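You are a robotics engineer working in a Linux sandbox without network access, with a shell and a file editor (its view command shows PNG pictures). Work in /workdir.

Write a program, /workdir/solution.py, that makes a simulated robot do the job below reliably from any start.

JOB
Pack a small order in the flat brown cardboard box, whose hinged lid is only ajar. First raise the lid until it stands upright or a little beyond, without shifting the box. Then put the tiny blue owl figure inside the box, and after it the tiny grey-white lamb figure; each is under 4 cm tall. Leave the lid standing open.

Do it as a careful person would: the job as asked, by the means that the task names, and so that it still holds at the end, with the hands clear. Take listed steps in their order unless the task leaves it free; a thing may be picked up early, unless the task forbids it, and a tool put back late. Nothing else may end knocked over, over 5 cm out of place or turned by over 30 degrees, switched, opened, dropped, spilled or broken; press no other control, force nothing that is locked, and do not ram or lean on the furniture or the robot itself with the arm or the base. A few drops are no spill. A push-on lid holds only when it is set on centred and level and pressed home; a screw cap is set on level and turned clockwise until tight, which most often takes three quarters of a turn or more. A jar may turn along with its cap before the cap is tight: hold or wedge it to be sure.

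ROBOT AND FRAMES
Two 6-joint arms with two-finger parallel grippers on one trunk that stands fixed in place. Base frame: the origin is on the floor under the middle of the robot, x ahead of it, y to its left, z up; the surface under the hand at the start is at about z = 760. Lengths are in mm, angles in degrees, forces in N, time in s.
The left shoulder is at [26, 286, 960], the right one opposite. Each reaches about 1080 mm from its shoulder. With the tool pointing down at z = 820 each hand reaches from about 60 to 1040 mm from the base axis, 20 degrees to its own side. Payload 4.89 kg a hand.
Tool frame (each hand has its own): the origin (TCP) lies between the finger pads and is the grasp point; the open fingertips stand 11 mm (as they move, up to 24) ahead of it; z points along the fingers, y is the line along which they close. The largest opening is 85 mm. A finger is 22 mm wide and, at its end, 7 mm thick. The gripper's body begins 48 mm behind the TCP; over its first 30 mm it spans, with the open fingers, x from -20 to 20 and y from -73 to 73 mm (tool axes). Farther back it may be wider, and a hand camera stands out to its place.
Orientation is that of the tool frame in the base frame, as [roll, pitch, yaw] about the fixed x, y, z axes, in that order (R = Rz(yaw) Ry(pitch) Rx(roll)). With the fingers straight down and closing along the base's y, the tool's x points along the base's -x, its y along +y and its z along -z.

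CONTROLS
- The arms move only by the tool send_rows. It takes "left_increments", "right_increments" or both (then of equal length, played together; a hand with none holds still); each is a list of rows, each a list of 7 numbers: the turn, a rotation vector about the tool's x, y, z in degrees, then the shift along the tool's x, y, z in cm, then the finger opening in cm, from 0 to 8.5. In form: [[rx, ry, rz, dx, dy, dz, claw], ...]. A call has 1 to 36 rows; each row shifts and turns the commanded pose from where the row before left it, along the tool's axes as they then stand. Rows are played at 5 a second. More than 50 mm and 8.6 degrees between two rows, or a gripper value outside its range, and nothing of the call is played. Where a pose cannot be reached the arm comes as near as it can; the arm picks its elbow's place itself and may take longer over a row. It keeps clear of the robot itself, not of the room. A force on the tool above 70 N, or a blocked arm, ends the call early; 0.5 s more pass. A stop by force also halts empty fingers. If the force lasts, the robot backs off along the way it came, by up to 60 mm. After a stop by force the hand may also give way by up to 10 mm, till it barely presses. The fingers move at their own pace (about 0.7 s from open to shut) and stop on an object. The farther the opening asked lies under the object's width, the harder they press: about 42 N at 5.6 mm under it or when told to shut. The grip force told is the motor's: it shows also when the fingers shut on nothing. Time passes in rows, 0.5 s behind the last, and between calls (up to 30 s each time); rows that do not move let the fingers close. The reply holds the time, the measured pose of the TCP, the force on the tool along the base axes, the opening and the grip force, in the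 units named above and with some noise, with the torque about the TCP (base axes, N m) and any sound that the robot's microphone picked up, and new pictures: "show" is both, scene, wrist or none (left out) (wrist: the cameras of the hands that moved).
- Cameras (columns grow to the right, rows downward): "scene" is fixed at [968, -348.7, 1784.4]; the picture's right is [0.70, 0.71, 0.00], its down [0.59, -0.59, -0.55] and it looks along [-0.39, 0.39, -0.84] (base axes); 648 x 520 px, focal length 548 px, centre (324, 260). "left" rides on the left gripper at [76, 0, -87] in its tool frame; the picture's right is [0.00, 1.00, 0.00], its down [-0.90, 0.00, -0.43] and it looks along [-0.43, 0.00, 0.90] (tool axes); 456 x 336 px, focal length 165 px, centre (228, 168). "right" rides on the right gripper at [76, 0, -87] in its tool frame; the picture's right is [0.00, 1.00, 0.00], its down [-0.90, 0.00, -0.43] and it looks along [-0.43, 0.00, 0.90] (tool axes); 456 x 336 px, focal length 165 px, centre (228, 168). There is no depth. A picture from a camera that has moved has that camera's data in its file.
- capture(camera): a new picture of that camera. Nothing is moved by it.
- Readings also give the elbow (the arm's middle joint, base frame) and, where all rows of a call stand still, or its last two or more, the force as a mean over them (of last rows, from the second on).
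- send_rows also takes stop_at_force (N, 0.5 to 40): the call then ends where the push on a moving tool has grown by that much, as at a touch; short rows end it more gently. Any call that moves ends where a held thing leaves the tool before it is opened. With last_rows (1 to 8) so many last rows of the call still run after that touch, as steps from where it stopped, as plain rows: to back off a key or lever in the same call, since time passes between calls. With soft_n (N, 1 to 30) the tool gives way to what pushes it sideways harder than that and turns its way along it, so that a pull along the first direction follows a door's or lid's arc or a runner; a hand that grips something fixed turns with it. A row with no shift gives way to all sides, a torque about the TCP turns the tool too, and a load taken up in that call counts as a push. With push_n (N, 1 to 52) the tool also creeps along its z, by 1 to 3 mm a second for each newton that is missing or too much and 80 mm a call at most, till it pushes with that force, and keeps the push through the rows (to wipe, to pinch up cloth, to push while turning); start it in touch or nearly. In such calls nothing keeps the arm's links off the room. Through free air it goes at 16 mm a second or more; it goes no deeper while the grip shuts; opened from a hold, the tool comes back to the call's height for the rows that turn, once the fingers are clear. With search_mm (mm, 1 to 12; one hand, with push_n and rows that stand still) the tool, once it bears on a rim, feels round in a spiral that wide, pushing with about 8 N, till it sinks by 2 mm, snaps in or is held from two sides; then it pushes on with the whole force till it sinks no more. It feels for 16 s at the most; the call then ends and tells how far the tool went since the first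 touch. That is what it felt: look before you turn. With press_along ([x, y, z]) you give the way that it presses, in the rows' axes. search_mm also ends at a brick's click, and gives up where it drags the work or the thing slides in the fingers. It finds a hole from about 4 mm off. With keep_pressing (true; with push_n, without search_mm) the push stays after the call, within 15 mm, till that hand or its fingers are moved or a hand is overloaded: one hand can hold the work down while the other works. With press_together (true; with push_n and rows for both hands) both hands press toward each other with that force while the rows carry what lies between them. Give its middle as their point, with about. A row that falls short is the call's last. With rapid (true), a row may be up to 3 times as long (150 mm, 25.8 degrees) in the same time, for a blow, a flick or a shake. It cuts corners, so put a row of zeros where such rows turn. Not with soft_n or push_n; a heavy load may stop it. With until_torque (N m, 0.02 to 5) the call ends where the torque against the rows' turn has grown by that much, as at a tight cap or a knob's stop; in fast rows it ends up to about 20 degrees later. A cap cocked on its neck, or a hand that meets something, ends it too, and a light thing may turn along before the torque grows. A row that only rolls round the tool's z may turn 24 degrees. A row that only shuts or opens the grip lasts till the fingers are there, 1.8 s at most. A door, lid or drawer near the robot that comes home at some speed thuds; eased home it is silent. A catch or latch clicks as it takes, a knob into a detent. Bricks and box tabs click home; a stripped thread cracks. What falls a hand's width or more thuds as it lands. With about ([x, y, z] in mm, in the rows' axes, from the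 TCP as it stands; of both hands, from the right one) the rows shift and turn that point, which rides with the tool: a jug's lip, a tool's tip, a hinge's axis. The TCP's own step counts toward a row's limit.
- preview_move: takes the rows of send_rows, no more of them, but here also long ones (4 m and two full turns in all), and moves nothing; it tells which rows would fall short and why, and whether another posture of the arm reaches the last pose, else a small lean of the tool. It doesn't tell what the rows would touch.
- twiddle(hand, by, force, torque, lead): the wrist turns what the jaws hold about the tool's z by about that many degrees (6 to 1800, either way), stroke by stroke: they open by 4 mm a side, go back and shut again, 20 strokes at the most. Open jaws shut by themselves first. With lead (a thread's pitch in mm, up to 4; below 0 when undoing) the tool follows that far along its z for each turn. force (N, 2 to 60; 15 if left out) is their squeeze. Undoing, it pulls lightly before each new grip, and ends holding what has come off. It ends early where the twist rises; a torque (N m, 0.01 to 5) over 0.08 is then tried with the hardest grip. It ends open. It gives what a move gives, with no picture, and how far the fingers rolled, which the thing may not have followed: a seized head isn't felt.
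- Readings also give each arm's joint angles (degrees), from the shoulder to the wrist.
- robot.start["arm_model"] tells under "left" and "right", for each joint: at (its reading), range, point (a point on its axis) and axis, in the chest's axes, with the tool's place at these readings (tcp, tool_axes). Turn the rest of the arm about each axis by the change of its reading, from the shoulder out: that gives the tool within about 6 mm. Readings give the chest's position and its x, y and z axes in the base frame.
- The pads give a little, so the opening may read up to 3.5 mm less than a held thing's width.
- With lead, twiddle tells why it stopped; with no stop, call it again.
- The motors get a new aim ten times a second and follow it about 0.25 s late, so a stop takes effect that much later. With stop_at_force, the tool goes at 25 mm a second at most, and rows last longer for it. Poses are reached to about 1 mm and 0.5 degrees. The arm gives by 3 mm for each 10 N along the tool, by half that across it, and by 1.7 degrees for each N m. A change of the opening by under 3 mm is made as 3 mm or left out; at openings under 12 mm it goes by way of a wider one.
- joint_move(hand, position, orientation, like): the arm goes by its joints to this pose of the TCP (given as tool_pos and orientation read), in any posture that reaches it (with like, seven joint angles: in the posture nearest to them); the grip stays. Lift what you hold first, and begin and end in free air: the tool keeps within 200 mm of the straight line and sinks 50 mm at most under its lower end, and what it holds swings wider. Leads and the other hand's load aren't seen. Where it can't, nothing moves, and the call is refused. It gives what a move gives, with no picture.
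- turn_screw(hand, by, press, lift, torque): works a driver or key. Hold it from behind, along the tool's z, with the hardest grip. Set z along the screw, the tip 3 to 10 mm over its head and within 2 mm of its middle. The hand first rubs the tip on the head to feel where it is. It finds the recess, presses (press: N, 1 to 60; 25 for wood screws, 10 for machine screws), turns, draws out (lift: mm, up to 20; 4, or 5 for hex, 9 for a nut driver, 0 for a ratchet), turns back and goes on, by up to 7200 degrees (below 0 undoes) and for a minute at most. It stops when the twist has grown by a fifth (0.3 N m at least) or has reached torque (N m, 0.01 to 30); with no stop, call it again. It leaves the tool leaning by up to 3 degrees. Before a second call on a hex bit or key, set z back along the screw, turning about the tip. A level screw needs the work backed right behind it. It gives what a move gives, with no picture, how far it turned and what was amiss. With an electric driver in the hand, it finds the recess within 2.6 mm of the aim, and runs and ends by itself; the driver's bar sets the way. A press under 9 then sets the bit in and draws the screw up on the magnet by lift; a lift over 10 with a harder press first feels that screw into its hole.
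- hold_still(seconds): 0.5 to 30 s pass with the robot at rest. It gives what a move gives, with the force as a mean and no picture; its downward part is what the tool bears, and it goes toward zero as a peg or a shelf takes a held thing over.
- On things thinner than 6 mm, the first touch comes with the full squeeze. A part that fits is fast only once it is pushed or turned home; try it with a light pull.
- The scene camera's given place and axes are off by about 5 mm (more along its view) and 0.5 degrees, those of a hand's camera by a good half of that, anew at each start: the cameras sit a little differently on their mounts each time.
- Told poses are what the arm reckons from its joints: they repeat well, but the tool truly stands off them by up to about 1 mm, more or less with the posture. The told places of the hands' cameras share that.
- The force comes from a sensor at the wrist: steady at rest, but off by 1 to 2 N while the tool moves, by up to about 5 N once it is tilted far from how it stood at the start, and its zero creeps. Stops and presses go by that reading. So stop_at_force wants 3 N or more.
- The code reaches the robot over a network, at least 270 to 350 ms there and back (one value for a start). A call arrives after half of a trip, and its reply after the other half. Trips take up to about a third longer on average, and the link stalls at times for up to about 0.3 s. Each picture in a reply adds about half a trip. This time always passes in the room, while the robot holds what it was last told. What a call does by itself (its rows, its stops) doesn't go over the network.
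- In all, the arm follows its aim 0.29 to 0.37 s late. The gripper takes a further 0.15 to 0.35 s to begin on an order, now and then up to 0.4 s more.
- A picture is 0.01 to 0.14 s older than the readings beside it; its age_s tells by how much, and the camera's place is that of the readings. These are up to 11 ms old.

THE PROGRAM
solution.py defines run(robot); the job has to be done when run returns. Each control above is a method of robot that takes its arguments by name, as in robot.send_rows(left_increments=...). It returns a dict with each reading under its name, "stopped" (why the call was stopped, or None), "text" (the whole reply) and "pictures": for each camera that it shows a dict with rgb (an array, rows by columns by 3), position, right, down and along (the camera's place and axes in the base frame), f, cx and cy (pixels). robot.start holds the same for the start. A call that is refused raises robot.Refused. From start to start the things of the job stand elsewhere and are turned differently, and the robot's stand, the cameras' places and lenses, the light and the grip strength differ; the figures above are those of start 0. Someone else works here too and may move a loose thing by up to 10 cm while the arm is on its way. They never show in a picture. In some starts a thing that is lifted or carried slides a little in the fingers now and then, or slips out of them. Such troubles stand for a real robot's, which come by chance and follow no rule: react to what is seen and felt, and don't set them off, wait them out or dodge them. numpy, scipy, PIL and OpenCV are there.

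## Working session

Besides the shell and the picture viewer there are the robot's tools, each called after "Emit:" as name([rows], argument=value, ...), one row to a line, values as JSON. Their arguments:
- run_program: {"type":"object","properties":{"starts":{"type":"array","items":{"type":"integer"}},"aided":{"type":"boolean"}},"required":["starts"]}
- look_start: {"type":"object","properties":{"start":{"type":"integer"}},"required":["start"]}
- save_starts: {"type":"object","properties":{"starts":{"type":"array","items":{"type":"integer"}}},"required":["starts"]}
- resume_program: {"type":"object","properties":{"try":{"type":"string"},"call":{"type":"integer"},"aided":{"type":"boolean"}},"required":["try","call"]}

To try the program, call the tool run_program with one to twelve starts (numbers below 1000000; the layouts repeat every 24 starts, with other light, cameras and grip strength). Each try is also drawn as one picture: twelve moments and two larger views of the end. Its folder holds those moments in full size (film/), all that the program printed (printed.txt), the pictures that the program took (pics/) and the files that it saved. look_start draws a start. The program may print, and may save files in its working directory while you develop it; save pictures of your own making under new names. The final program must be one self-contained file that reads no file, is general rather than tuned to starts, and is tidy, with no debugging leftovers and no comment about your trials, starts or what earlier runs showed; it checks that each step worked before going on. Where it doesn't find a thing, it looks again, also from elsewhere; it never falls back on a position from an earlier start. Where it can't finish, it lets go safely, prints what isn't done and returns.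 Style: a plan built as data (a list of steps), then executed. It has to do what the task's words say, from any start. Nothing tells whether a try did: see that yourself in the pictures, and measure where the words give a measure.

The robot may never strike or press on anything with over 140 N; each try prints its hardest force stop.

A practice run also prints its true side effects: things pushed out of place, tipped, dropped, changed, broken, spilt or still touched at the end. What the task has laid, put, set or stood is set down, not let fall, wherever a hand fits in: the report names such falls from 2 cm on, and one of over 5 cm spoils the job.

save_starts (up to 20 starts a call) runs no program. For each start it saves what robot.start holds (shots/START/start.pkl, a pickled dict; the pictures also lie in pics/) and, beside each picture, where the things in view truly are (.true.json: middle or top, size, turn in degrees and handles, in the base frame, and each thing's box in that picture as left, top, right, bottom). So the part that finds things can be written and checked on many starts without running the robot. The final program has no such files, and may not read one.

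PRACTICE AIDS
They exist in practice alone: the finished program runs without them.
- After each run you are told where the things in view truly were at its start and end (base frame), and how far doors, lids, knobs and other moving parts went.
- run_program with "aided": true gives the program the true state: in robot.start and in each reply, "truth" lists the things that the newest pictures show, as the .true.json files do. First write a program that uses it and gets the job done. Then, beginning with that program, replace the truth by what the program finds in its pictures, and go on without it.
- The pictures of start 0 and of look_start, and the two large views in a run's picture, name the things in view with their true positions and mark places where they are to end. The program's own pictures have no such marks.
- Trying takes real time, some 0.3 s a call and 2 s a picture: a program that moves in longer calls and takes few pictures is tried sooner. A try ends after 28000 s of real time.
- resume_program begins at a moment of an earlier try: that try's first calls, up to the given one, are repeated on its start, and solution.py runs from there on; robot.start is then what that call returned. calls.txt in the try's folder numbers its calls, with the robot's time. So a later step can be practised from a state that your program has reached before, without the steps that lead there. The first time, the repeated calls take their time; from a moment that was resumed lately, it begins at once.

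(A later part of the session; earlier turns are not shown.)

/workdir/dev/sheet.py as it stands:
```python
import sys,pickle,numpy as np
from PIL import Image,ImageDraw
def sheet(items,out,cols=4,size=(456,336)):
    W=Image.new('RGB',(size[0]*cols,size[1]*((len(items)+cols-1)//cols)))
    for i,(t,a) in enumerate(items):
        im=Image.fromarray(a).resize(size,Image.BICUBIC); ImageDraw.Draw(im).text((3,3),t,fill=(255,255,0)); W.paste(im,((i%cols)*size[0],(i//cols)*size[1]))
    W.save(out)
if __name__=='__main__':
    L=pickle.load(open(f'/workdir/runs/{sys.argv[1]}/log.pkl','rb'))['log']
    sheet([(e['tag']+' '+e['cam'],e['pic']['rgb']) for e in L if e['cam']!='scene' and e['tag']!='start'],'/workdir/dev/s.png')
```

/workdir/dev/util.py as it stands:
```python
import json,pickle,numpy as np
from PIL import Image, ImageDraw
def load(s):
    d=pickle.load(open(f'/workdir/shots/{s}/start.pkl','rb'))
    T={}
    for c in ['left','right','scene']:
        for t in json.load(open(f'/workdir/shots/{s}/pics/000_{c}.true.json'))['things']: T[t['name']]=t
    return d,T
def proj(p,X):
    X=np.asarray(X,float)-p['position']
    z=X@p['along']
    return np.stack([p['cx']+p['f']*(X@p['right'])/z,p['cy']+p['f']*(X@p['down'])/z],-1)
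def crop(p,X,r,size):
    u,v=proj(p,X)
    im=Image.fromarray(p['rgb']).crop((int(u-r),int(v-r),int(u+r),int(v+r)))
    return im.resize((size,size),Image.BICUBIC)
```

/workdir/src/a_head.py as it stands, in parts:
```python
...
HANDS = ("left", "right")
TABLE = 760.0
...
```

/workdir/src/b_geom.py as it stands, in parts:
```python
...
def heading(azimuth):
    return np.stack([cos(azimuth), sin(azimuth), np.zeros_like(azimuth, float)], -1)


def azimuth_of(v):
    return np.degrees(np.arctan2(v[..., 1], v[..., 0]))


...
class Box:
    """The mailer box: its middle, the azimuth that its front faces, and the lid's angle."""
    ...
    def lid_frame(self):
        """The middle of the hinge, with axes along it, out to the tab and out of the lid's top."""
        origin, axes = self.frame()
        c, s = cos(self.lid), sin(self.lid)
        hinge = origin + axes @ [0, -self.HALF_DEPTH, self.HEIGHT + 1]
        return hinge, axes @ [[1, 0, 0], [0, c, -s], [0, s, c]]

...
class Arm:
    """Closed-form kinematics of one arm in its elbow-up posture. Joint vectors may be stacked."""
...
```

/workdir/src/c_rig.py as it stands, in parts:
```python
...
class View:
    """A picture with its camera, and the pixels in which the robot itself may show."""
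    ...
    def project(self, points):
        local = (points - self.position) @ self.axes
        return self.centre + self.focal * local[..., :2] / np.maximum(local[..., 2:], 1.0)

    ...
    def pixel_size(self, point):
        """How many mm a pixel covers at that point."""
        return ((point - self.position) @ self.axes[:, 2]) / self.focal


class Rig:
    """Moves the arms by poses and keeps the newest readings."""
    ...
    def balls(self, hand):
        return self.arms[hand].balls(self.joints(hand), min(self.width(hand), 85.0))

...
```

Emit:
run_program(starts=[24,26,27,28,29,30,31,32], aided=true)

```text
start 24: the program ran to its end; ended at 179 s after 79 calls; force stops 0; side effects: none; picture: runs/005_start24/film.png
truly, at the start (base frame, mm): mailer lid middle [388.0, -19.0, 857.0], turned to 23.6 degrees (shut 0.0, open 115.0); owl figure middle [919.0, 82.0, 777.0], turned -148.0 degrees; lamb figure middle [977.0, 7.0, 779.0], turned -130.0 degrees; flamingo pencil pouch flap middle [690.0, 222.0, 773.0], turned to -0.0 degrees (shut 0.0, open 40.0)
truly, at the end (base frame, mm): mailer lid middle [488.0, -45.0, 914.0], turned to 100.9 degrees (shut 0.0, open 115.0); owl figure middle [355.0, 12.0, 771.0], turned 69.0 degrees; mailer box top [390.0, -19.0, 762.0], turned -105.0 degrees; lamb figure middle [388.0, -11.0, 782.0], turned -174.0 degrees; flamingo pencil pouch flap middle [690.0, 222.0, 773.0], turned to -0.0 degrees (shut 0.0, open 40.0)
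truly, parts that move: mailer lid turns from 0 (shut) to 115 (open) degrees: 23.6 at the start, 23.6 to 100.9 on the way, 100.9 at the end; flamingo pencil pouch flap turns from 0 (shut) to 40 (open) degrees: -0 at the start, -0 to -0 on the way, -0 at the end; postal scale tare button slides from 0 (shut) to 2 (open) mm: -0 at the start, -0 to -0 on the way, -0 at the end; mesh zip pouch flap turns from 0 (shut) to 40 (open) degrees: -0 at the start, -0 to -0 on the way, -0 at the end; mesh zip pouch zip slider slides from 0 (shut) to 181 (open) mm: 0 at the start, 0 to 0 on the way, 0 at the end; flamingo pencil pouch zip slider slides from 0 (shut) to 209 (open) mm: 0 at the start, 0 to 0 on the way, 0 at the end; small spray bottle trigger turns from 0 (shut) to 20 (open) degrees: -0 at the start, -0 to -0 on the way, -0 at the end
lid plan left 0 0
lid plan left 0 0
lid Box(x=np.float64(389.8981943268344), y=np.float64(-18.99333043812053), facing=np.float64(164.99507961713977), lid=100.9)
owl figure [919.  82. 777.] left 10 15
no look 1 -24.198153597234842
place [-33.  40. 345.   0.]
down None [ 0.24887002 -0.45056544  0.37077067]
grip 17.2 25.7 [-0.4, -0.5, 0.4]
  truth moved owl figure [919.0, 82.0, 777.0] [918.0, 82.0, 852.0] 0
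lifted 17.2
TROUBLE the left arm was stopped: stopped in row 19 (left hand): the held thing left the tool; the commanded pose is now the measured one [426.2 198.2 904.9] 0.0
  truth moved owl figure [918.0, 82.0, 852.0] [580.0, 202.0, 769.0] 85
{'name': 'owl figure', 'centre': [580.0, 202.0, 769.0], 'size': [19.0, 17.0, 34.0], 'yaw': 86.0, 'tilt': 85, 'foot_top_z': [755.0, 782.0]}
owl figure [580. 202. 769.] left 10 15
no look 3 -30.07059484955539
place [ 33.  40. 345.   0.]
down None [ 0.04887002  0.04943456 -0.22922933]
grip 17.6 25.9 [-0.8, -1.2, 2.1]
  truth moved owl figure [580.0, 202.0, 769.0] [581.0, 201.0, 844.0] 84
lifted 17.6
  truth moved owl figure [581.0, 201.0, 844.0] [360.0, 22.0, 865.0] 80
over 16.3
touch stopped in row 11 (left hand): the force on the tool changed by as much as was asked; the commanded pose now lies on the row's line, as far along as the tool got [-0.40581631  0.39255899  3.37077067] [-0.6, -0.6, 0.5]
  truth moved owl figure [360.0, 22.0, 865.0] [355.0, 12.0, 771.0] 88
{'name': 'owl figure', 'centre': [355.0, 12.0, 771.0], 'size': [19.0, 17.0, 34.0], 'yaw': 69.0, 'tilt': 88, 'foot_top_z': [762.0, 780.0]}
lamb figure [977.   7. 779.] left -30 40
no look 3 -inf
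place [  0.   0. 300.  16.]
down None [1.06670399 0.18606195 0.34426966]
grip 21.1 26.0 [-1.1, 0.0, -1.3]
  truth moved lamb figure [977.0, 7.0, 779.0] [977.0, 6.0, 854.0] 0
lifted 21.1
  truth moved lamb figure [977.0, 6.0, 854.0] [387.0, -18.0, 874.0] 16
over 20.4
touch stopped in row 12 (left hand): the force on the tool changed by as much as was asked; the commanded pose now lies on the row's line, as far along as the tool got [0.33548889 0.57088778 2.14426966] [0.1, 0.4, -0.1]
  truth moved lamb figure [387.0, -18.0, 874.0] [388.0, -11.0, 782.0] 0
{'name': 'lamb figure', 'centre': [388.0, -11.0, 782.0], 'size': [22.0, 19.0, 38.0], 'yaw': -174.0, 'tilt': 0, 'foot_top_z': [763.0, 801.0]}

start 26: the program ran to its end; ended at 141 s after 61 calls; force stops 0; side effects: none; picture: runs/005_start26/film.png
truly, at the start (base frame, mm): mailer lid middle [426.0, -73.0, 857.0], turned to 23.6 degrees (shut 0.0, open 115.0); owl figure middle [869.0, 132.0, 777.0], turned -148.0 degrees; lamb figure middle [1035.0, 130.0, 779.0], turned -152.0 degrees; flamingo pencil pouch flap middle [640.0, 272.0, 773.0], turned to -0.0 degrees (shut 0.0, open 40.0); flamingo pencil pouch zip slider middle [696.0, 369.0, 785.0], slid to 0.0 (shut 0.0, open 209.0); wrapped leopard purse middle [702.0, 338.0, 772.0], turned -90.0 degrees; gem painting kit middle [717.0, 210.0, 770.0], turned -90.0 degrees; square highlighter middle [691.0, 388.0, 767.0], turned 88.0 degrees; square highlighter middle [681.0, 400.0, 767.0], turned 87.0 degrees; toy brick box middle [659.0, 448.0, 775.0], turned -170.0 degrees; highlighter cap middle [726.0, 398.0, 769.0], turned 87.0 degrees; highlighter cap middle [739.0, 385.0, 769.0], turned 88.0 degrees; beaded pen middle [781.0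, 270.0, 773.0], turned -108.0 degrees; postal scale tare button middle [524.0, -365.0, 779.0], slid to -0.0 (shut 0.0, open 2.0); satin pouch middle [761.0, 230.0, 762.0], turned -90.0 degrees
truly, at the end (base frame, mm): mailer lid middle [444.0, 28.0, 914.0], turned to 101.0 degrees (shut 0.0, open 115.0); owl figure middle [455.0, -96.0, 780.0], turned -83.0 degrees; mailer box top [426.0, -71.0, 762.0], turned -10.0 degrees; lamb figure middle [388.0, -89.0, 782.0], turned -59.0 degrees; flamingo pencil pouch flap middle [640.0, 272.0, 773.0], turned to -0.0 degrees (shut 0.0, open 40.0); flamingo pencil pouch zip slider middle [696.0, 369.0, 785.0], slid to 0.0 (shut 0.0, open 209.0); wrapped leopard purse middle [702.0, 338.0, 772.0], turned -90.0 degrees; gem painting kit middle [717.0, 210.0, 770.0], turned -90.0 degrees; square highlighter middle [691.0, 388.0, 767.0], turned 88.0 degrees; square highlighter middle [681.0, 400.0, 767.0], turned 87.0 degrees; toy brick box middle [659.0, 448.0, 775.0], turned -170.0 degrees; highlighter cap middle [726.0, 398.0, 769.0], turned 87.0 degrees; highlighter cap middle [739.0, 385.0, 769.0], turned 88.0 degrees; beaded pen middle [781.0, 270.0, 773.0], turned -108.0 degrees; postal scale tare button middle [524.0, -365.0, 779.0], slid to -0.0 (shut 0.0, open 2.0); satin pouch middle [761.0, 230.0, 762.0], turned -90.0 degrees
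truly, parts that move: mailer lid turns from 0 (shut) to 115 (open) degrees: 23.6 at the start, 23.6 to 101 on the way, 101 at the end; flamingo pencil pouch flap turns from 0 (shut) to 40 (open) degrees: -0 at the start, -0 to -0 on the way, -0 at the end; flamingo pencil pouch zip slider slides from 0 (shut) to 209 (open) mm: 0 at the start, 0 to 0 on the way, 0 at the end; postal scale tare button slides from 0 (shut) to 2 (open) mm: -0 at the start, -0 to -0 on the way, -0 at the end; mesh zip pouch flap turns from 0 (shut) to 40 (open) degrees: -0 at the start, -0 to -0 on the way, -0 at the end; mesh zip pouch zip slider slides from 0 (shut) to 181 (open) mm: 0 at the start, 0 to 0 on the way, 0 at the end; notebook cover turns from 0 (shut) to 180 (open) degrees: 180 at the start, 180 to 180 on the way, 180 at the end; small spray bottle trigger turns from 0 (shut) to 20 (open) degrees: -0 at the start, -0 to -0 on the way, -0 at the end
lid plan right 0 0
lid plan right 0 0
lid Box(x=np.float64(425.64462077209174), y=np.float64(-70.6015091297228), facing=np.float64(259.59228868750995), lid=100.9)
owl figure [869. 132. 777.] left 10 15
no look 3 -0.40905198203773807
place [-33.  20.  75.   0.]
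down None [-0.13802259 -0.66613109 -0.60018777]
grip 17.2 41.8 [0.3, 1.0, -0.7]
  truth moved owl figure [869.0, 132.0, 777.0] [870.0, 132.0, 853.0] 0
lifted 17.2
  truth moved owl figure [870.0, 132.0, 853.0] [455.0, -96.0, 874.0] 0
over 17.2
touch stopped in row 13 (left hand): the force on the tool changed by as much as was asked; the commanded pose now lies on the row's line, as far along as the tool got [ 0.6051697   0.11613156 -0.80018777] [0.2, -0.5, 0.8]
  truth moved owl figure [455.0, -96.0, 874.0] [455.0, -96.0, 780.0] 0
{'name': 'owl figure', 'centre': [455.0, -96.0, 780.0], 'size': [19.0, 17.0, 34.0], 'yaw': -83.0, 'tilt': 0, 'foot_top_z': [763.0, 797.0]}
lamb figure [1035.  130.  779.] left -20 40
no look 3 -inf
place [33. 20. 75. 16.]
down None [-0.85977226  0.3015369   0.54426966]
grip 20.5 41.1 [-0.2, 1.0, -0.4]
  truth moved lamb figure [1035.0, 130.0, 779.0] [1036.0, 129.0, 853.0] 1
lifted 20.5
  truth moved lamb figure [1036.0, 129.0, 853.0] [389.0, -81.0, 872.0] 16
over 20.5
touch stopped in row 11 (left hand): the force on the tool changed by as much as was asked; the commanded pose now lies on the row's line, as far along as the tool got [-0.32182198  0.53972656  3.24426966] [-0.1, -0.7, 0.8]
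  truth moved lamb figure [389.0, -81.0, 872.0] [388.0, -89.0, 782.0] 0
{'name': 'lamb figure', 'centre': [388.0, -89.0, 782.0], 'size': [22.0, 19.0, 38.0], 'yaw': -59.0, 'tilt': 0, 'foot_top_z': [763.0, 801.0]}

start 27: the program ran to its end; ended at 143 s after 65 calls; force stops 0; side effects: none; picture: runs/005_start27/film.png
truly, at the start (base frame, mm): mailer lid middle [446.0, -87.0, 857.0], turned to 23.6 degrees (shut 0.0, open 115.0); owl figure middle [869.0, 132.0, 777.0], turned -148.0 degrees; lamb figure middle [1019.0, 147.0, 779.0], turned 163.0 degrees; postal scale tare button middle [524.0, -365.0, 779.0], slid to -0.0 (shut 0.0, open 2.0); postal scale middle [610.0, -310.0, 769.0], turned -90.0 degrees; mailer box middle [447.0, -85.0, 790.0], turned -29.0 degrees
truly, at the end (base frame, mm): mailer lid middle [496.0, 3.0, 914.0], turned to 100.9 degrees (shut 0.0, open 115.0); owl figure middle [466.0, -119.0, 780.0], turned -97.0 degrees; mailer box top [447.0, -85.0, 762.0], turned -29.0 degrees; lamb figure middle [406.0, -91.0, 782.0], turned -107.0 degrees; postal scale tare button middle [524.0, -365.0, 779.0], slid to -0.0 (shut 0.0, open 2.0); postal scale middle [610.0, -310.0, 769.0], turned -90.0 degrees; mailer box middle [447.0, -85.0, 790.0], turned -29.0 degrees
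truly, parts that move: mailer lid turns from 0 (shut) to 115 (open) degrees: 23.6 at the start, 23.6 to 100.9 on the way, 100.9 at the end; postal scale tare button slides from 0 (shut) to 2 (open) mm: -0 at the start, -0 to -0 on the way, -0 at the end; mesh zip pouch flap turns from 0 (shut) to 40 (open) degrees: -0 at the start, -0 to -0 on the way, -0 at the end; flamingo pencil pouch flap turns from 0 (shut) to 40 (open) degrees: -0 at the start, -0 to -0 on the way, -0 at the end; mesh zip pouch zip slider slides from 0 (shut) to 181 (open) mm: 0 at the start, 0 to 0 on the way, 0 at the end; notebook cover turns from 0 (shut) to 180 (open) degrees: 180 at the start, 180 to 180 on the way, 180 at the end; small spray bottle trigger turns from 0 (shut) to 20 (open) degrees: -0 at the start, -0 to -0 on the way, -0 at the end
lid plan right 20 0
lid plan right 20 0
lid Box(x=np.float64(447.28738407890313), y=np.float64(-85.06117520684543), facing=np.float64(240.61098853367966), lid=100.8)
owl figure [869. 132. 777.] left 10 15
place [-33.  20.  60.   0.]
down None [0.26197741 0.73386891 0.39981223]
grip 17.2 24.5 [-0.3, -0.5, 1.7]
  truth moved owl figure [869.0, 132.0, 777.0] [869.0, 132.0, 851.0] 0
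lifted 17.2
  truth moved owl figure [869.0, 132.0, 851.0] [468.0, -122.0, 875.0] 1
over 17.2
touch stopped in row 13 (left hand): the force on the tool changed by as much as was asked; the commanded pose now lies on the row's line, as far along as the tool got [-0.01272175  0.4416253   0.49981223] [-1.4, -0.3, 1.8]
  truth moved owl figure [468.0, -122.0, 875.0] [466.0, -119.0, 780.0] 0
{'name': 'owl figure', 'centre': [466.0, -119.0, 780.0], 'size': [19.0, 17.0, 34.0], 'yaw': -97.0, 'tilt': 0, 'foot_top_z': [763.0, 797.0]}
lamb figure [1019.  147.  779.] left -30 40
place [33. 20. 60.  8.]
down None [ 0.36670399 -0.31393805 -0.25573034]
grip 19.6 24.0 [0.6, -0.3, 1.2]
  truth moved lamb figure [1019.0, 147.0, 779.0] [1018.0, 146.0, 855.0] 0
lifted 19.6
  truth moved lamb figure [1018.0, 146.0, 855.0] [407.0, -87.0, 875.0] 8
over 19.6
touch stopped in row 12 (left hand): the force on the tool changed by as much as was asked; the commanded pose now lies on the row's line, as far along as the tool got [-0.26989246 -0.71774018  1.54426966] [-0.8, -0.4, 1.6]
  truth moved lamb figure [407.0, -87.0, 875.0] [406.0, -91.0, 782.0] 0
{'name': 'lamb figure', 'centre': [406.0, -91.0, 782.0], 'size': [22.0, 19.0, 38.0], 'yaw': -107.0, 'tilt': 0, 'foot_top_z': [763.0, 801.0]}

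start 28: the program ran to its end; ended at 125 s after 60 calls; force stops 0; side effects: none; picture: runs/005_start28/film.png
truly, at the start (base frame, mm): mailer lid middle [368.0, 62.0, 857.0], turned to 23.6 degrees (shut 0.0, open 115.0); owl figure middle [869.0, 32.0, 777.0], turned -148.0 degrees; lamb figure middle [679.0, -68.0, 779.0], turned 28.0 degrees
truly, at the end (base frame, mm): mailer lid middle [363.0, 165.0, 914.0], turned to 100.9 degrees (shut 0.0, open 115.0); owl figure middle [336.0, 23.0, 780.0], turned -68.0 degrees; mailer box top [368.0, 64.0, 762.0], turned 3.0 degrees; lamb figure middle [401.0, 65.0, 782.0], turned -93.0 degrees
truly, parts that move: mailer lid turns from 0 (shut) to 115 (open) degrees: 23.6 at the start, 23.6 to 100.9 on the way, 100.9 at the end; postal scale tare button slides from 0 (shut) to 2 (open) mm: -0 at the start, -0 to -0 on the way, -0 at the end; flamingo pencil pouch flap turns from 0 (shut) to 40 (open) degrees: -0 at the start, -0 to -0 on the way, -0 at the end; mesh zip pouch flap turns from 0 (shut) to 40 (open) degrees: -0 at the start, -0 to -0 on the way, -0 at the end; mesh zip pouch zip slider slides from 0 (shut) to 181 (open) mm: 0 at the start, 0 to 0 on the way, -0 at the end; flamingo pencil pouch zip slider slides from 0 (shut) to 209 (open) mm: 0 at the start, 0 to 0 on the way, 0 at the end
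lid plan left 0 0
lid plan left 0 0
lid Box(x=np.float64(368.2446974402308), y=np.float64(64.1060511953832), facing=np.float64(-87.13759477388825), lid=100.8)
owl figure [869.  32. 777.] left 10 15
place [33. 40. 90.  0.]
down None [0.34887002 0.44943456 0.27077067]
grip 17.3 25.1 [-0.4, 0.4, 0.7]
  truth moved owl figure [869.0, 32.0, 777.0] [868.0, 32.0, 851.0] 1
lifted 17.3
  truth moved owl figure [868.0, 32.0, 851.0] [338.0, 23.0, 875.0] 0
over 17.3
touch stopped in row 13 (left hand): the force on the tool changed by as much as was asked; the commanded pose now lies on the row's line, as far along as the tool got [-0.78337494  0.48017417  0.47077067] [-0.2, 0.8, 0.7]
  truth moved owl figure [338.0, 23.0, 875.0] [336.0, 23.0, 780.0] 0
{'name': 'owl figure', 'centre': [336.0, 23.0, 780.0], 'size': [19.0, 17.0, 34.0], 'yaw': -68.0, 'tilt': 0, 'foot_top_z': [763.0, 797.0]}
lamb figure [679. -68. 779.] left -90 15
no look 3 -6.9915013375221235
place [-33.   0. 150.   0.]
down None [-0.4         0.27381738  0.49981223]
grip 20.8 24.6 [0.1, -1.0, 0.5]
  truth moved lamb figure [679.0, -68.0, 779.0] [679.0, -68.0, 853.0] 0
lifted 20.8
  truth moved lamb figure [679.0, -68.0, 853.0] [401.0, 66.0, 876.0] 1
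over 20.8
touch stopped in row 13 (left hand): the force on the tool changed by as much as was asked; the commanded pose now lies on the row's line, as far along as the tool got [ 0.33649387 -0.34090125  0.19981223] [-0.3, -0.2, 1.5]
  truth moved lamb figure [401.0, 66.0, 876.0] [401.0, 65.0, 782.0] 0
{'name': 'lamb figure', 'centre': [401.0, 65.0, 782.0], 'size': [22.0, 19.0, 38.0], 'yaw': -93.0, 'tilt': 0, 'foot_top_z': [763.0, 801.0]}

start 29: the program ran to its end; ended at 147 s after 63 calls; force stops 0; side effects: none; picture: runs/005_start29/film.png
truly, at the start (base frame, mm): mailer lid middle [360.0, -98.0, 857.0], turned to 23.6 degrees (shut 0.0, open 115.0); owl figure middle [869.0, 82.0, 777.0], turned -148.0 degrees; lamb figure middle [985.0, -11.0, 779.0], turned -135.0 degrees; postal scale middle [610.0, -360.0, 769.0], turned -90.0 degrees; postal scale tare button middle [524.0, -415.0, 779.0], slid to -0.0 (shut 0.0, open 2.0); mailer box middle [362.0, -97.0, 790.0], turned -65.0 degrees
truly, at the end (base frame, mm): mailer lid middle [453.0, -55.0, 914.0], turned to 100.6 degrees (shut 0.0, open 115.0); owl figure middle [340.0, -145.0, 780.0], turned -128.0 degrees; mailer box top [362.0, -97.0, 762.0], turned -65.0 degrees; lamb figure middle [362.0, -102.0, 782.0], turned -34.0 degrees; postal scale middle [610.0, -360.0, 769.0], turned -90.0 degrees; postal scale tare button middle [524.0, -415.0, 779.0], slid to -0.0 (shut 0.0, open 2.0); mailer box middle [362.0, -97.0, 790.0], turned -65.0 degrees
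truly, parts that move: mailer lid turns from 0 (shut) to 115 (open) degrees: 23.6 at the start, 23.6 to 100.6 on the way, 100.6 at the end; postal scale tare button slides from 0 (shut) to 2 (open) mm: -0 at the start, -0 to -0 on the way, -0 at the end; flamingo pencil pouch flap turns from 0 (shut) to 40 (open) degrees: -0 at the start, -0 to -0 on the way, -0 at the end; mesh zip pouch flap turns from 0 (shut) to 40 (open) degrees: -0 at the start, -0 to -0 on the way, -0 at the end; mesh zip pouch zip slider slides from 0 (shut) to 181 (open) mm: 0 at the start, 0 to 0 on the way, 0 at the end; small spray bottle trigger turns from 0 (shut) to 20 (open) degrees: -0 at the start, -0 to -0 on the way, -0 at the end
lid plan right -35 0
lid plan right -35 0
lid Box(x=np.float64(361.8234523174616), y=np.float64(-97.61994508424851), facing=np.float64(204.77514056883194), lid=100.5)
owl figure [869.  82. 777.] left 10 15
place [-33.  40.  30.   0.]
down None [ 0.54887002 -0.05056544  0.27077067]
grip 17.1 21.4 [0.0, -0.3, 0.3]
  truth moved owl figure [869.0, 82.0, 777.0] [869.0, 82.0, 851.0] 1
lifted 17.1
  truth moved owl figure [869.0, 82.0, 851.0] [340.0, -145.0, 874.0] 0
over 17.1
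touch stopped in row 12 (left hand): the force on the tool changed by as much as was asked; the commanded pose now lies on the row's line, as far along as the tool got [ 0.70744189 -0.4609729   0.57077067] [-0.1, -0.1, 0.6]
  truth moved owl figure [340.0, -145.0, 874.0] [340.0, -145.0, 780.0] 0
{'name': 'owl figure', 'centre': [340.0, -145.0, 780.0], 'size': [19.0, 17.0, 34.0], 'yaw': -128.0, 'tilt': 0, 'foot_top_z': [763.0, 797.0]}
lamb figure [985. -11. 779.] left -30 40
no look 3 -inf
place [ 0.  0. 75.  8.]
down None [0.46670399 0.18606195 0.04426966]
grip 20.6 22.4 [-0.2, -0.2, -0.5]
  truth moved lamb figure [985.0, -11.0, 779.0] [985.0, -10.0, 854.0] 1
lifted 20.6
  truth moved lamb figure [985.0, -10.0, 854.0] [362.0, -99.0, 874.0] 8
over 20.3
touch stopped in row 12 (left hand): the force on the tool changed by as much as was asked; the commanded pose now lies on the row's line, as far along as the tool got [-0.05192034 -1.06142788  1.24426966] [-0.9, 0.7, 1.3]
  truth moved lamb figure [362.0, -99.0, 874.0] [362.0, -102.0, 782.0] 0
{'name': 'lamb figure', 'centre': [362.0, -102.0, 782.0], 'size': [22.0, 19.0, 38.0], 'yaw': -34.0, 'tilt': 0, 'foot_top_z': [763.0, 801.0]}

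start 30: the program ran to its end; ended at 124 s after 63 calls; force stops 0; side effects: none; picture: runs/005_start30/film.png
truly, at the start (base frame, mm): mailer lid middle [421.0, -109.0, 857.0], turned to 23.6 degrees (shut 0.0, open 115.0); owl figure middle [869.0, 32.0, 777.0], turned -148.0 degrees; lamb figure middle [856.0, -106.0, 779.0], turned -14.0 degrees; postal scale tare button middle [524.0, -465.0, 779.0], slid to -0.0 (shut 0.0, open 2.0); postal scale middle [610.0, -410.0, 769.0], turned -90.0 degrees
truly, at the end (base frame, mm): mailer lid middle [336.0, -51.0, 914.0], turned to 100.8 degrees (shut 0.0, open 115.0); owl figure middle [470.0, -104.0, 780.0], turned -8.0 degrees; mailer box top [419.0, -108.0, 762.0], turned 55.0 degrees; lamb figure middle [419.0, -110.0, 782.0], turned -130.0 degrees; postal scale tare button middle [524.0, -465.0, 779.0], slid to -0.0 (shut 0.0, open 2.0); postal scale middle [610.0, -410.0, 769.0], turned -90.0 degrees
truly, parts that move: mailer lid turns from 0 (shut) to 115 (open) degrees: 23.6 at the start, 23.6 to 100.8 on the way, 100.8 at the end; postal scale tare button slides from 0 (shut) to 2 (open) mm: -0 at the start, -0 to -0 on the way, -0 at the end; flamingo pencil pouch flap turns from 0 (shut) to 40 (open) degrees: -0 at the start, -0 to -0 on the way, -0 at the end; mesh zip pouch flap turns from 0 (shut) to 40 (open) degrees: -0 at the start, -0 to -0 on the way, -0 at the end; mesh zip pouch zip slider slides from 0 (shut) to 181 (open) mm: 0 at the start, 0 to 0 on the way, 0 at the end; small spray bottle trigger turns from 0 (shut) to 20 (open) degrees: -0 at the start, -0 to -0 on the way, -0 at the end
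lid plan right 0 0
lid plan right 0 0
lid Box(x=np.float64(418.7942859721107), y=np.float64(-108.51554024890619), facing=np.float64(-34.80401175271321), lid=100.7)
owl figure [869.  32. 777.] left 10 15
place [-33.  40. 150.   0.]
down None [ 0.14887002 -0.05056544  0.37077067]
grip 17.2 32.6 [-0.7, -0.2, 0.7]
  truth moved owl figure [869.0, 32.0, 777.0] [869.0, 32.0, 851.0] 0
lifted 17.2
  truth moved owl figure [869.0, 32.0, 851.0] [471.0, -106.0, 876.0] 0
over 17.2
touch stopped in row 13 (left hand): the force on the tool changed by as much as was asked; the commanded pose now lies on the row's line, as far along as the tool got [-0.11553956  0.0438728   0.07077067] [-1.0, 0.8, 1.8]
  truth moved owl figure [471.0, -106.0, 876.0] [470.0, -104.0, 780.0] 0
{'name': 'owl figure', 'centre': [470.0, -104.0, 780.0], 'size': [19.0, 17.0, 34.0], 'yaw': -8.0, 'tilt': 0, 'foot_top_z': [763.0, 797.0]}
lamb figure [ 856. -106.  779.] left -50 25
place [  0.   0. 195.   0.]
down None [-0.88346218 -0.53744371 -0.20018777]
grip 19.2 32.5 [-0.5, -1.0, 0.1]
  truth moved lamb figure [856.0, -106.0, 779.0] [856.0, -106.0, 854.0] 1
lifted 19.2
  truth moved lamb figure [856.0, -106.0, 854.0] [420.0, -108.0, 876.0] 1
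over 19.2
touch stopped in row 13 (left hand): the force on the tool changed by as much as was asked; the commanded pose now lies on the row's line, as far along as the tool got [ 3.23535091e-01 -5.78276301e-01 -1.87768027e-04] [0.0, 1.5, 1.5]
  truth moved lamb figure [420.0, -108.0, 876.0] [419.0, -110.0, 782.0] 0
{'name': 'lamb figure', 'centre': [419.0, -110.0, 782.0], 'size': [22.0, 19.0, 38.0], 'yaw': -130.0, 'tilt': 0, 'foot_top_z': [763.0, 801.0]}

start 31: the program ran to its end; ended at 127 s after 63 calls; force stops 0; side effects: none; picture: runs/005_start31/film.png
truly, at the start (base frame, mm): mailer lid middle [320.0, -65.0, 857.0], turned to 23.6 degrees (shut 0.0, open 115.0); owl figure middle [869.0, 32.0, 777.0], turned -148.0 degrees; mailer box top [318.0, -65.0, 762.0], turned 95.0 degrees; lamb figure middle [1010.0, -89.0, 779.0], turned -141.0 degrees
truly, at the end (base frame, mm): mailer lid middle [217.0, -73.0, 914.0], turned to 100.9 degrees (shut 0.0, open 115.0); owl figure middle [356.0, -29.0, 780.0], turned 22.0 degrees; mailer box top [318.0, -65.0, 762.0], turned 95.0 degrees; lamb figure middle [314.0, -2.0, 782.0], turned -45.0 degrees
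truly, parts that move: mailer lid turns from 0 (shut) to 115 (open) degrees: 23.6 at the start, 23.6 to 100.9 on the way, 100.9 at the end; postal scale tare button slides from 0 (shut) to 2 (open) mm: -0 at the start, -0 to -0 on the way, -0 at the end; flamingo pencil pouch flap turns from 0 (shut) to 40 (open) degrees: -0 at the start, -0 to -0 on the way, -0 at the end; mesh zip pouch flap turns from 0 (shut) to 40 (open) degrees: -0 at the start, -0 to -0 on the way, -0 at the end; mesh zip pouch zip slider slides from 0 (shut) to 181 (open) mm: 0 at the start, 0 to 0 on the way, -0 at the end; flamingo pencil pouch zip slider slides from 0 (shut) to 209 (open) mm: 0 at the start, 0 to 0 on the way, 0 at the end; small spray bottle trigger turns from 0 (shut) to 20 (open) degrees: -0 at the start, -0 to -0 on the way, -0 at the end; start key slides from 0 (shut) to 2 (open) mm: -0 at the start, -0 to -0 on the way, -0 at the end
lid plan left 0 0
lid plan left 0 0
lid Box(x=np.float64(317.72929867557065), y=np.float64(-65.22165610595435), facing=np.float64(4.573921259900857), lid=100.9)
owl figure [869.  32. 777.] left 10 15
place [-33.  40. 180.   0.]
down None [0.54887002 0.14943456 0.07077067]
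grip 17.3 43.8 [-0.8, -0.5, 0.1]
  truth moved owl figure [869.0, 32.0, 777.0] [868.0, 31.0, 852.0] 0
lifted 17.3
  truth moved owl figure [868.0, 31.0, 852.0] [355.0, -29.0, 873.0] 0
over 17.3
touch stopped in row 13 (left hand): the force on the tool changed by as much as was asked; the commanded pose now lies on the row's line, as far along as the tool got [ 0.34149207 -0.56305698  0.27077067] [0.3, 0.4, 1.0]
  truth moved owl figure [355.0, -29.0, 873.0] [356.0, -29.0, 780.0] 0
{'name': 'owl figure', 'centre': [356.0, -29.0, 780.0], 'size': [19.0, 17.0, 34.0], 'yaw': 22.0, 'tilt': 0, 'foot_top_z': [763.0, 797.0]}
lamb figure [1010.  -89.  779.] right 40 40
place [-66.   0. 135.   8.]
down None [-0.17596123  0.33175911  0.54426966]
grip 18.5 43.3 [1.0, -0.1, 1.6]
  truth moved lamb figure [1010.0, -89.0, 779.0] [1010.0, -89.0, 853.0] 0
lifted 18.5
  truth moved lamb figure [1010.0, -89.0, 853.0] [314.0, 3.0, 873.0] 8
over 18.5
touch stopped in row 12 (right hand): the force on the tool changed by as much as was asked; the commanded pose now lies on the row's line, as far along as the tool got [-0.61320906 -0.02105723  2.24426966] [-0.2, 0.8, 1.0]
  truth moved lamb figure [314.0, 3.0, 873.0] [314.0, -2.0, 782.0] 0
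{'name': 'lamb figure', 'centre': [314.0, -2.0, 782.0], 'size': [22.0, 19.0, 38.0], 'yaw': -45.0, 'tilt': 0, 'foot_top_z': [763.0, 801.0]}

start 32: the program crashed; ended at 65 s after 34 calls; force stops 0; side effects: none; picture: runs/005_start32/film.png
truly, at the start (base frame, mm): mailer lid middle [458.0, 91.0, 857.0], turned to 23.6 degrees (shut 0.0, open 115.0); owl figure middle [919.0, 82.0, 777.0], turned -148.0 degrees; mailer box top [456.0, 90.0, 762.0], turned 130.0 degrees; lamb figure middle [998.0, 0.0, 779.0], turned 17.0 degrees; mailer box middle [456.0, 90.0, 790.0], turned 130.0 degrees; flamingo pencil pouch flap middle [690.0, 222.0, 773.0], turned to -0.0 degrees (shut 0.0, open 40.0); flamingo pencil pouch zip slider middle [746.0, 319.0, 785.0], slid to 0.0 (shut 0.0, open 209.0); toy brick box middle [709.0, 398.0, 775.0], turned -170.0 degrees; square highlighter middle [731.0, 350.0, 767.0], turned 87.0 degrees
truly, at the end (base frame, mm): mailer lid middle [379.0, 26.0, 914.0], turned to 100.7 degrees (shut 0.0, open 115.0); owl figure middle [479.0, -6.0, 771.0], turned -26.0 degrees; mailer box top [456.0, 90.0, 762.0], turned 130.0 degrees; lamb figure middle [998.0, 0.0, 779.0], turned 17.0 degrees; mailer box middle [456.0, 90.0, 790.0], turned 130.0 degrees; flamingo pencil pouch flap middle [690.0, 222.0, 773.0], turned to -0.0 degrees (shut 0.0, open 40.0); flamingo pencil pouch zip slider middle [746.0, 319.0, 785.0], slid to 0.0 (shut 0.0, open 209.0); toy brick box middle [709.0, 398.0, 775.0], turned -170.0 degrees; square highlighter middle [731.0, 350.0, 767.0], turned 87.0 degrees
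truly, parts that move: mailer lid turns from 0 (shut) to 115 (open) degrees: 23.6 at the start, 23.6 to 100.7 on the way, 100.7 at the end; flamingo pencil pouch flap turns from 0 (shut) to 40 (open) degrees: -0 at the start, -0 to -0 on the way, -0 at the end; flamingo pencil pouch zip slider slides from 0 (shut) to 209 (open) mm: 0 at the start, 0 to 0 on the way, 0 at the end; mesh zip pouch flap turns from 0 (shut) to 40 (open) degrees: -0 at the start, -0 to -0 on the way, -0 at the end; postal scale tare button slides from 0 (shut) to 2 (open) mm: -0 at the start, -0 to -0 on the way, -0 at the end; mesh zip pouch zip slider slides from 0 (shut) to 181 (open) mm: 0 at the start, 0 to 0 on the way, 0 at the end
lid plan left 0 0
lid plan left 0 0
lid Box(x=np.float64(456.3683405795549), y=np.float64(89.33212723495475), facing=np.float64(39.73230287195577), lid=100.7)
owl figure [919.  82. 777.] left 10 15
place [ 33.  20. 105.   0.]
down None [-0.25112998  0.64943456 -0.32922933]
grip 17.2 30.3 [0.8, -0.1, 0.2]
  truth moved owl figure [919.0, 82.0, 777.0] [919.0, 82.0, 852.0] 1
lifted 17.2
TROUBLE the left arm was stopped: stopped in row 17 (left hand): the held thing left the tool; the commanded pose is now the measured one [493.   74.9 888.9] 0.0
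  truth moved owl figure [919.0, 82.0, 852.0] [479.0, -6.0, 771.0] 88
{'name': 'owl figure', 'centre': [479.0, -6.0, 771.0], 'size': [19.0, 17.0, 34.0], 'yaw': -26.0, 'tilt': 88, 'foot_top_z': [762.0, 780.0]}
Traceback (most recent call last):
  File "solution.py", line 560, in run
    j.pack('owl figure'); j.pack('lamb figure')
    ~~~~~~^^^^^^^^^^^^^^
  File "solution.py", line 519, in pack
    _,h,az,tilt,p,R,q=s.grasps(X,cl)[0]; s.take(h); print(name,X,h,az,tilt)
                      ~~~~~~~~~~~~~~^^^
IndexError: list index out of range
```

```bash
cd /workdir; cat > dev/data.py <<'E'
import sys,time,pickle,glob,re,os; sys.path.insert(0,'/workdir/dev')
from util import load
from sheet import sheet
for _f in sorted(glob.glob('/workdir/src/[a-e]_*.py')): exec(compile(open(_f).read(),_f,'exec'))
def true_box(T):
    l=T['mailer lid'];piv=np.array(l['pivot']);az=azimuth_of(np.array(l['axis']))+90
    c=piv+85*heading(az); return Box(c[0],c[1],az,l['now'])
class FakeRobot:
    def __init__(s,start): s.start=start
def start_views(s):
    d,T=load(s); rig=Rig(FakeRobot(d)); return {c:rig.view(p) for c,p in d['pictures'].items()},T
def run_log(path):
    D=pickle.load(open(path,'rb')); arms={h:Arm(h,D['start']) for h in HANDS}
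    for e in D['log']:
        e['balls']=[np.concatenate(p) for p in zip(*[arms[h].balls(e['q'][h],min(85,e['w'][h])) for h in HANDS])]
    return D['log']
def view(e):
    if 'view' not in e: e['view']=View(e['pic'],e['balls'])
    return e['view']
LOGS=sorted(glob.glob('/workdir/runs/00[45]_*/log.pkl'))
E
cat > dev/t1.py <<'E'
from data import *
items=[]
for s,c in [(0,'left'),(10,'scene'),(17,'scene'),(21,'scene'),(14,'right')]:
    V,T=start_views(s); v=V[c]
    L=np.log(cv2.GaussianBlur(v.rgb.astype(np.float32),(0,0),1.0)+4)
    a=L[...,0]-L[...,1]; b=L[...,1]-L[...,2]
    g=lambda x,lo,hi: cv2.applyColorMap(np.clip((x-lo)/(hi-lo)*255,0,255).astype(np.uint8),cv2.COLORMAP_TURBO)[...,::-1]
    im=v.rgb.copy(); im[~v.clear]//=2; im[~v.clear,2]+=60
    items+=[(f'{s}',im),('R/G',g(a,0.1,0.55)),('G/B',g(b,0.2,0.9)),('b-a',g(b-1.0*a,-0.1,0.5))]
sheet(items,'/workdir/dev/s.png',4,(456,350))
E
cd dev; python3 t1.py
```

```text
(no output)
```

View /workdir/dev/s.png

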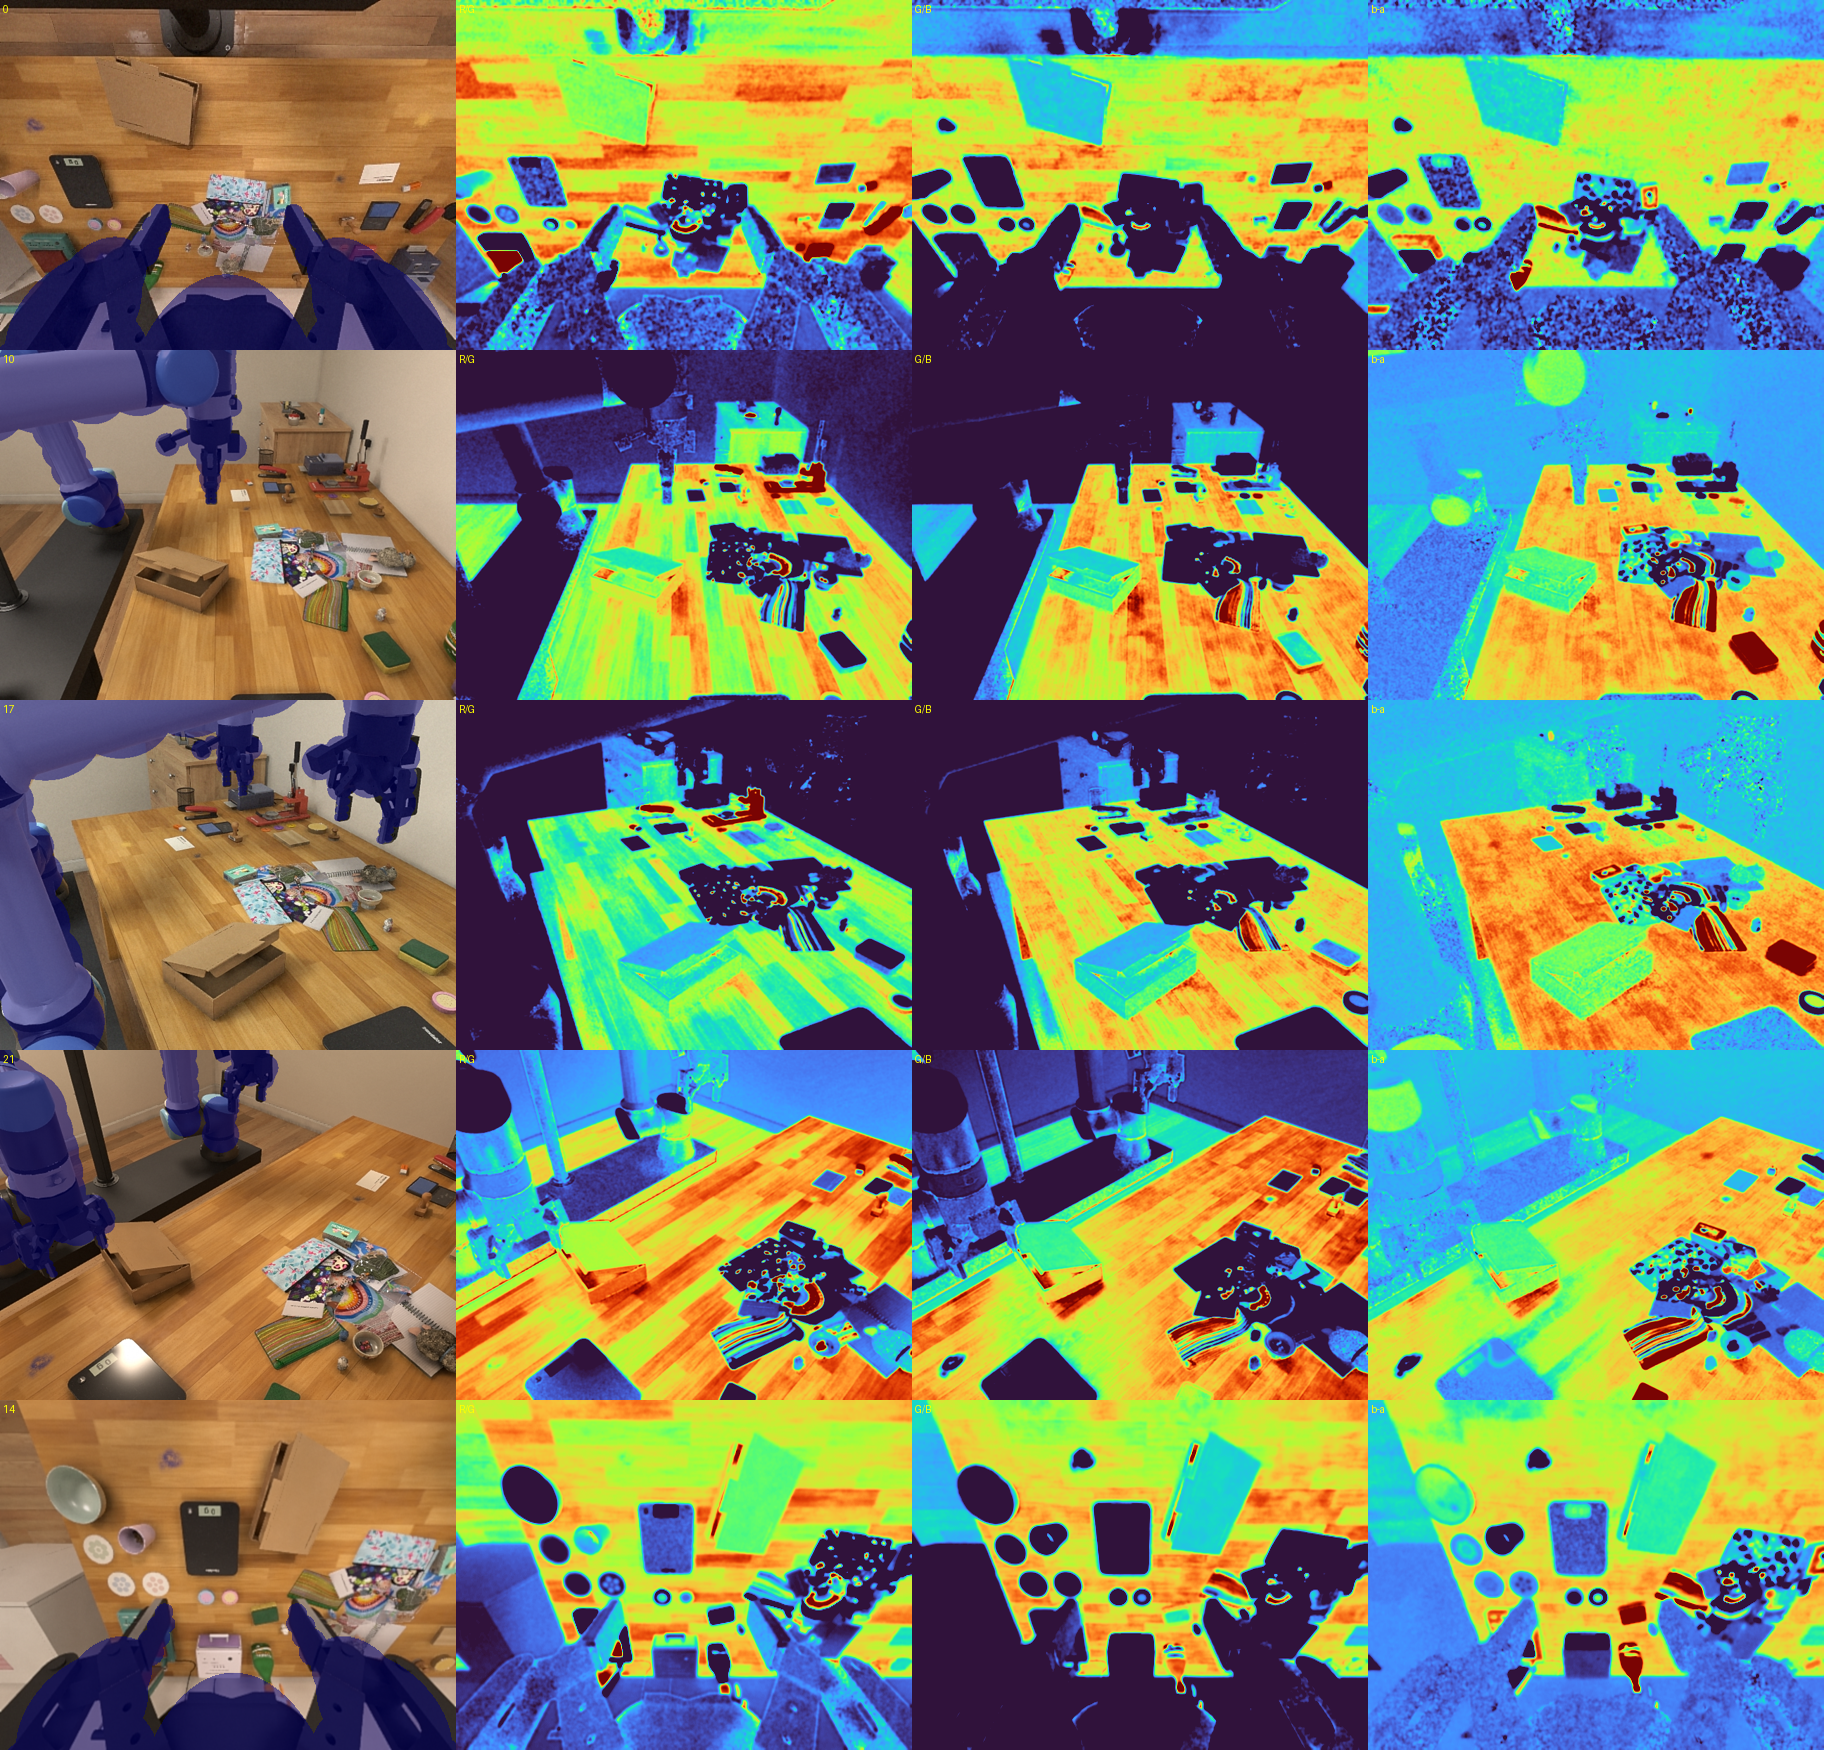

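```bash
cd /workdir/dev; cat > t2.py <<'E'
from data import *
def chroma(v):
    L=np.log(cv2.GaussianBlur(v.rgb.astype(np.float32),(0,0),0.8)+4); return np.dstack([L[...,1],L[...,0]-L[...,1],L[...,1]-L[...,2]])
def wood(v,C):
    px=v.project(np.array([[x,y,TABLE] for x in range(300,1000,10) for y in range(-600,600,10)])).round().astype(int)
    h,w=v.clear.shape; px=px[(px>=0).all(1)&(px[:,0]<w)&(px[:,1]<h)]; px=px[v.clear[px[:,1],px[:,0]]]
    c=C[px[:,1],px[:,0]]; c=c[(c[:,1]>0.12)&(c[:,2]-c[:,1]>0.1)]; return np.median(c,0)
def at(v,C,P):
    px=v.project(P).round().astype(int);h,w=v.clear.shape; px=px[(px>=0).all(1)&(px[:,0]<w)&(px[:,1]<h)]; px=px[v.clear[px[:,1],px[:,0]]]
    return C[px[:,1],px[:,0]]
np.set_printoptions(precision=2,suppress=True,linewidth=200)
rows=[]
for s in range(24):
    V,T=start_views(s); b=true_box(T); o,ax=b.lid_frame()
    P=o+np.array([[u,r,0] for u in range(-80,81,20) for r in range(30,150,20)])@ax.T
    for c,v in V.items():
        C=chroma(v);w=wood(v,C);k=at(v,C,P)
        if len(k)>20: rows.append(np.r_[w,np.median(k,0)-w])
rows=np.array(rows); rows=np.c_[rows,rows[:,5]-rows[:,4]]
print('wood(l,a,b) lid-wood(l,a,b) dy');print(np.percentile(rows,[0,10,50,90,100],axis=0))
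L=run_log(LOGS[2])
for e in L[:22]:
    v=view(e);C=chroma(v);print(e['tag'],e['cam'],wood(v,C),end='; ')
items=[]
for p in LOGS:
    L=run_log(p)
    for name in('owl figure','lamb figure'):
        for tag in('start','look0','look1','look2','pre'):
            e=next((e for e in L if (e['tag']==name[:3]+tag) or (tag=='start'==e['tag'] and e['cam']=='scene')),None)
            if e is None: items.append(('',np.zeros((10,10,3),np.uint8))); continue
            v=view(e);X=np.array(e['T'][name]['centre']);u=v.project(X);r=30/v.pixel_size(X)
            items.append((tag,cv2.getRectSubPix(v.rgb,(int(2*r),int(2*r)),tuple(u))))
sheet(items,'/workdir/dev/s.png',10,(150,150))
E
python3 t2.py
```

```text
wood(l,a,b) lid-wood(l,a,b) dy
[[ 4.55  0.25  0.49 -0.01 -0.11 -0.26 -0.17]
 [ 4.68  0.28  0.53  0.03 -0.09 -0.24 -0.16]
 [ 4.81  0.32  0.59  0.11 -0.08 -0.22 -0.14]
 [ 4.9   0.36  0.64  0.2  -0.06 -0.18 -0.11]
 [ 5.06  0.4   0.68  0.23 -0.06 -0.16 -0.09]]
start scene [4.75 0.31 0.54]; start right [4.68 0.29 0.6 ]; start left [4.85 0.27 0.55]; boxtop left [4.88 0.26 0.56]; ready left [4.8  0.25 0.54]; ready scene [4.75 0.31 0.54]; lidoff left [4.88 0.27 0.55]; boxopen left [4.75 0.27 0.56]; boxopen scene [4.68 0.32 0.54]; owllook0 left [4.77 0.29 0.58]; owllook2 left [4.7  0.29 0.59]; owllook3 left [4.55 0.3  0.59]; owlpre left [4.78 0.28 0.57]; owlheld left [4.75 0.28 0.57]; slip left [4.62 0.29 0.55]; slip scene [4.65 0.33 0.55]; sliphome scene [4.7  0.32 0.53]; owllook0 left [4.73 0.28 0.56]; owllook1 left [4.74 0.29 0.57]; owllook2 left [4.76 0.28 0.56]; owlpre left [4.78 0.29 0.54]; owlheld left [4.73 0.29 0.55]; 
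```

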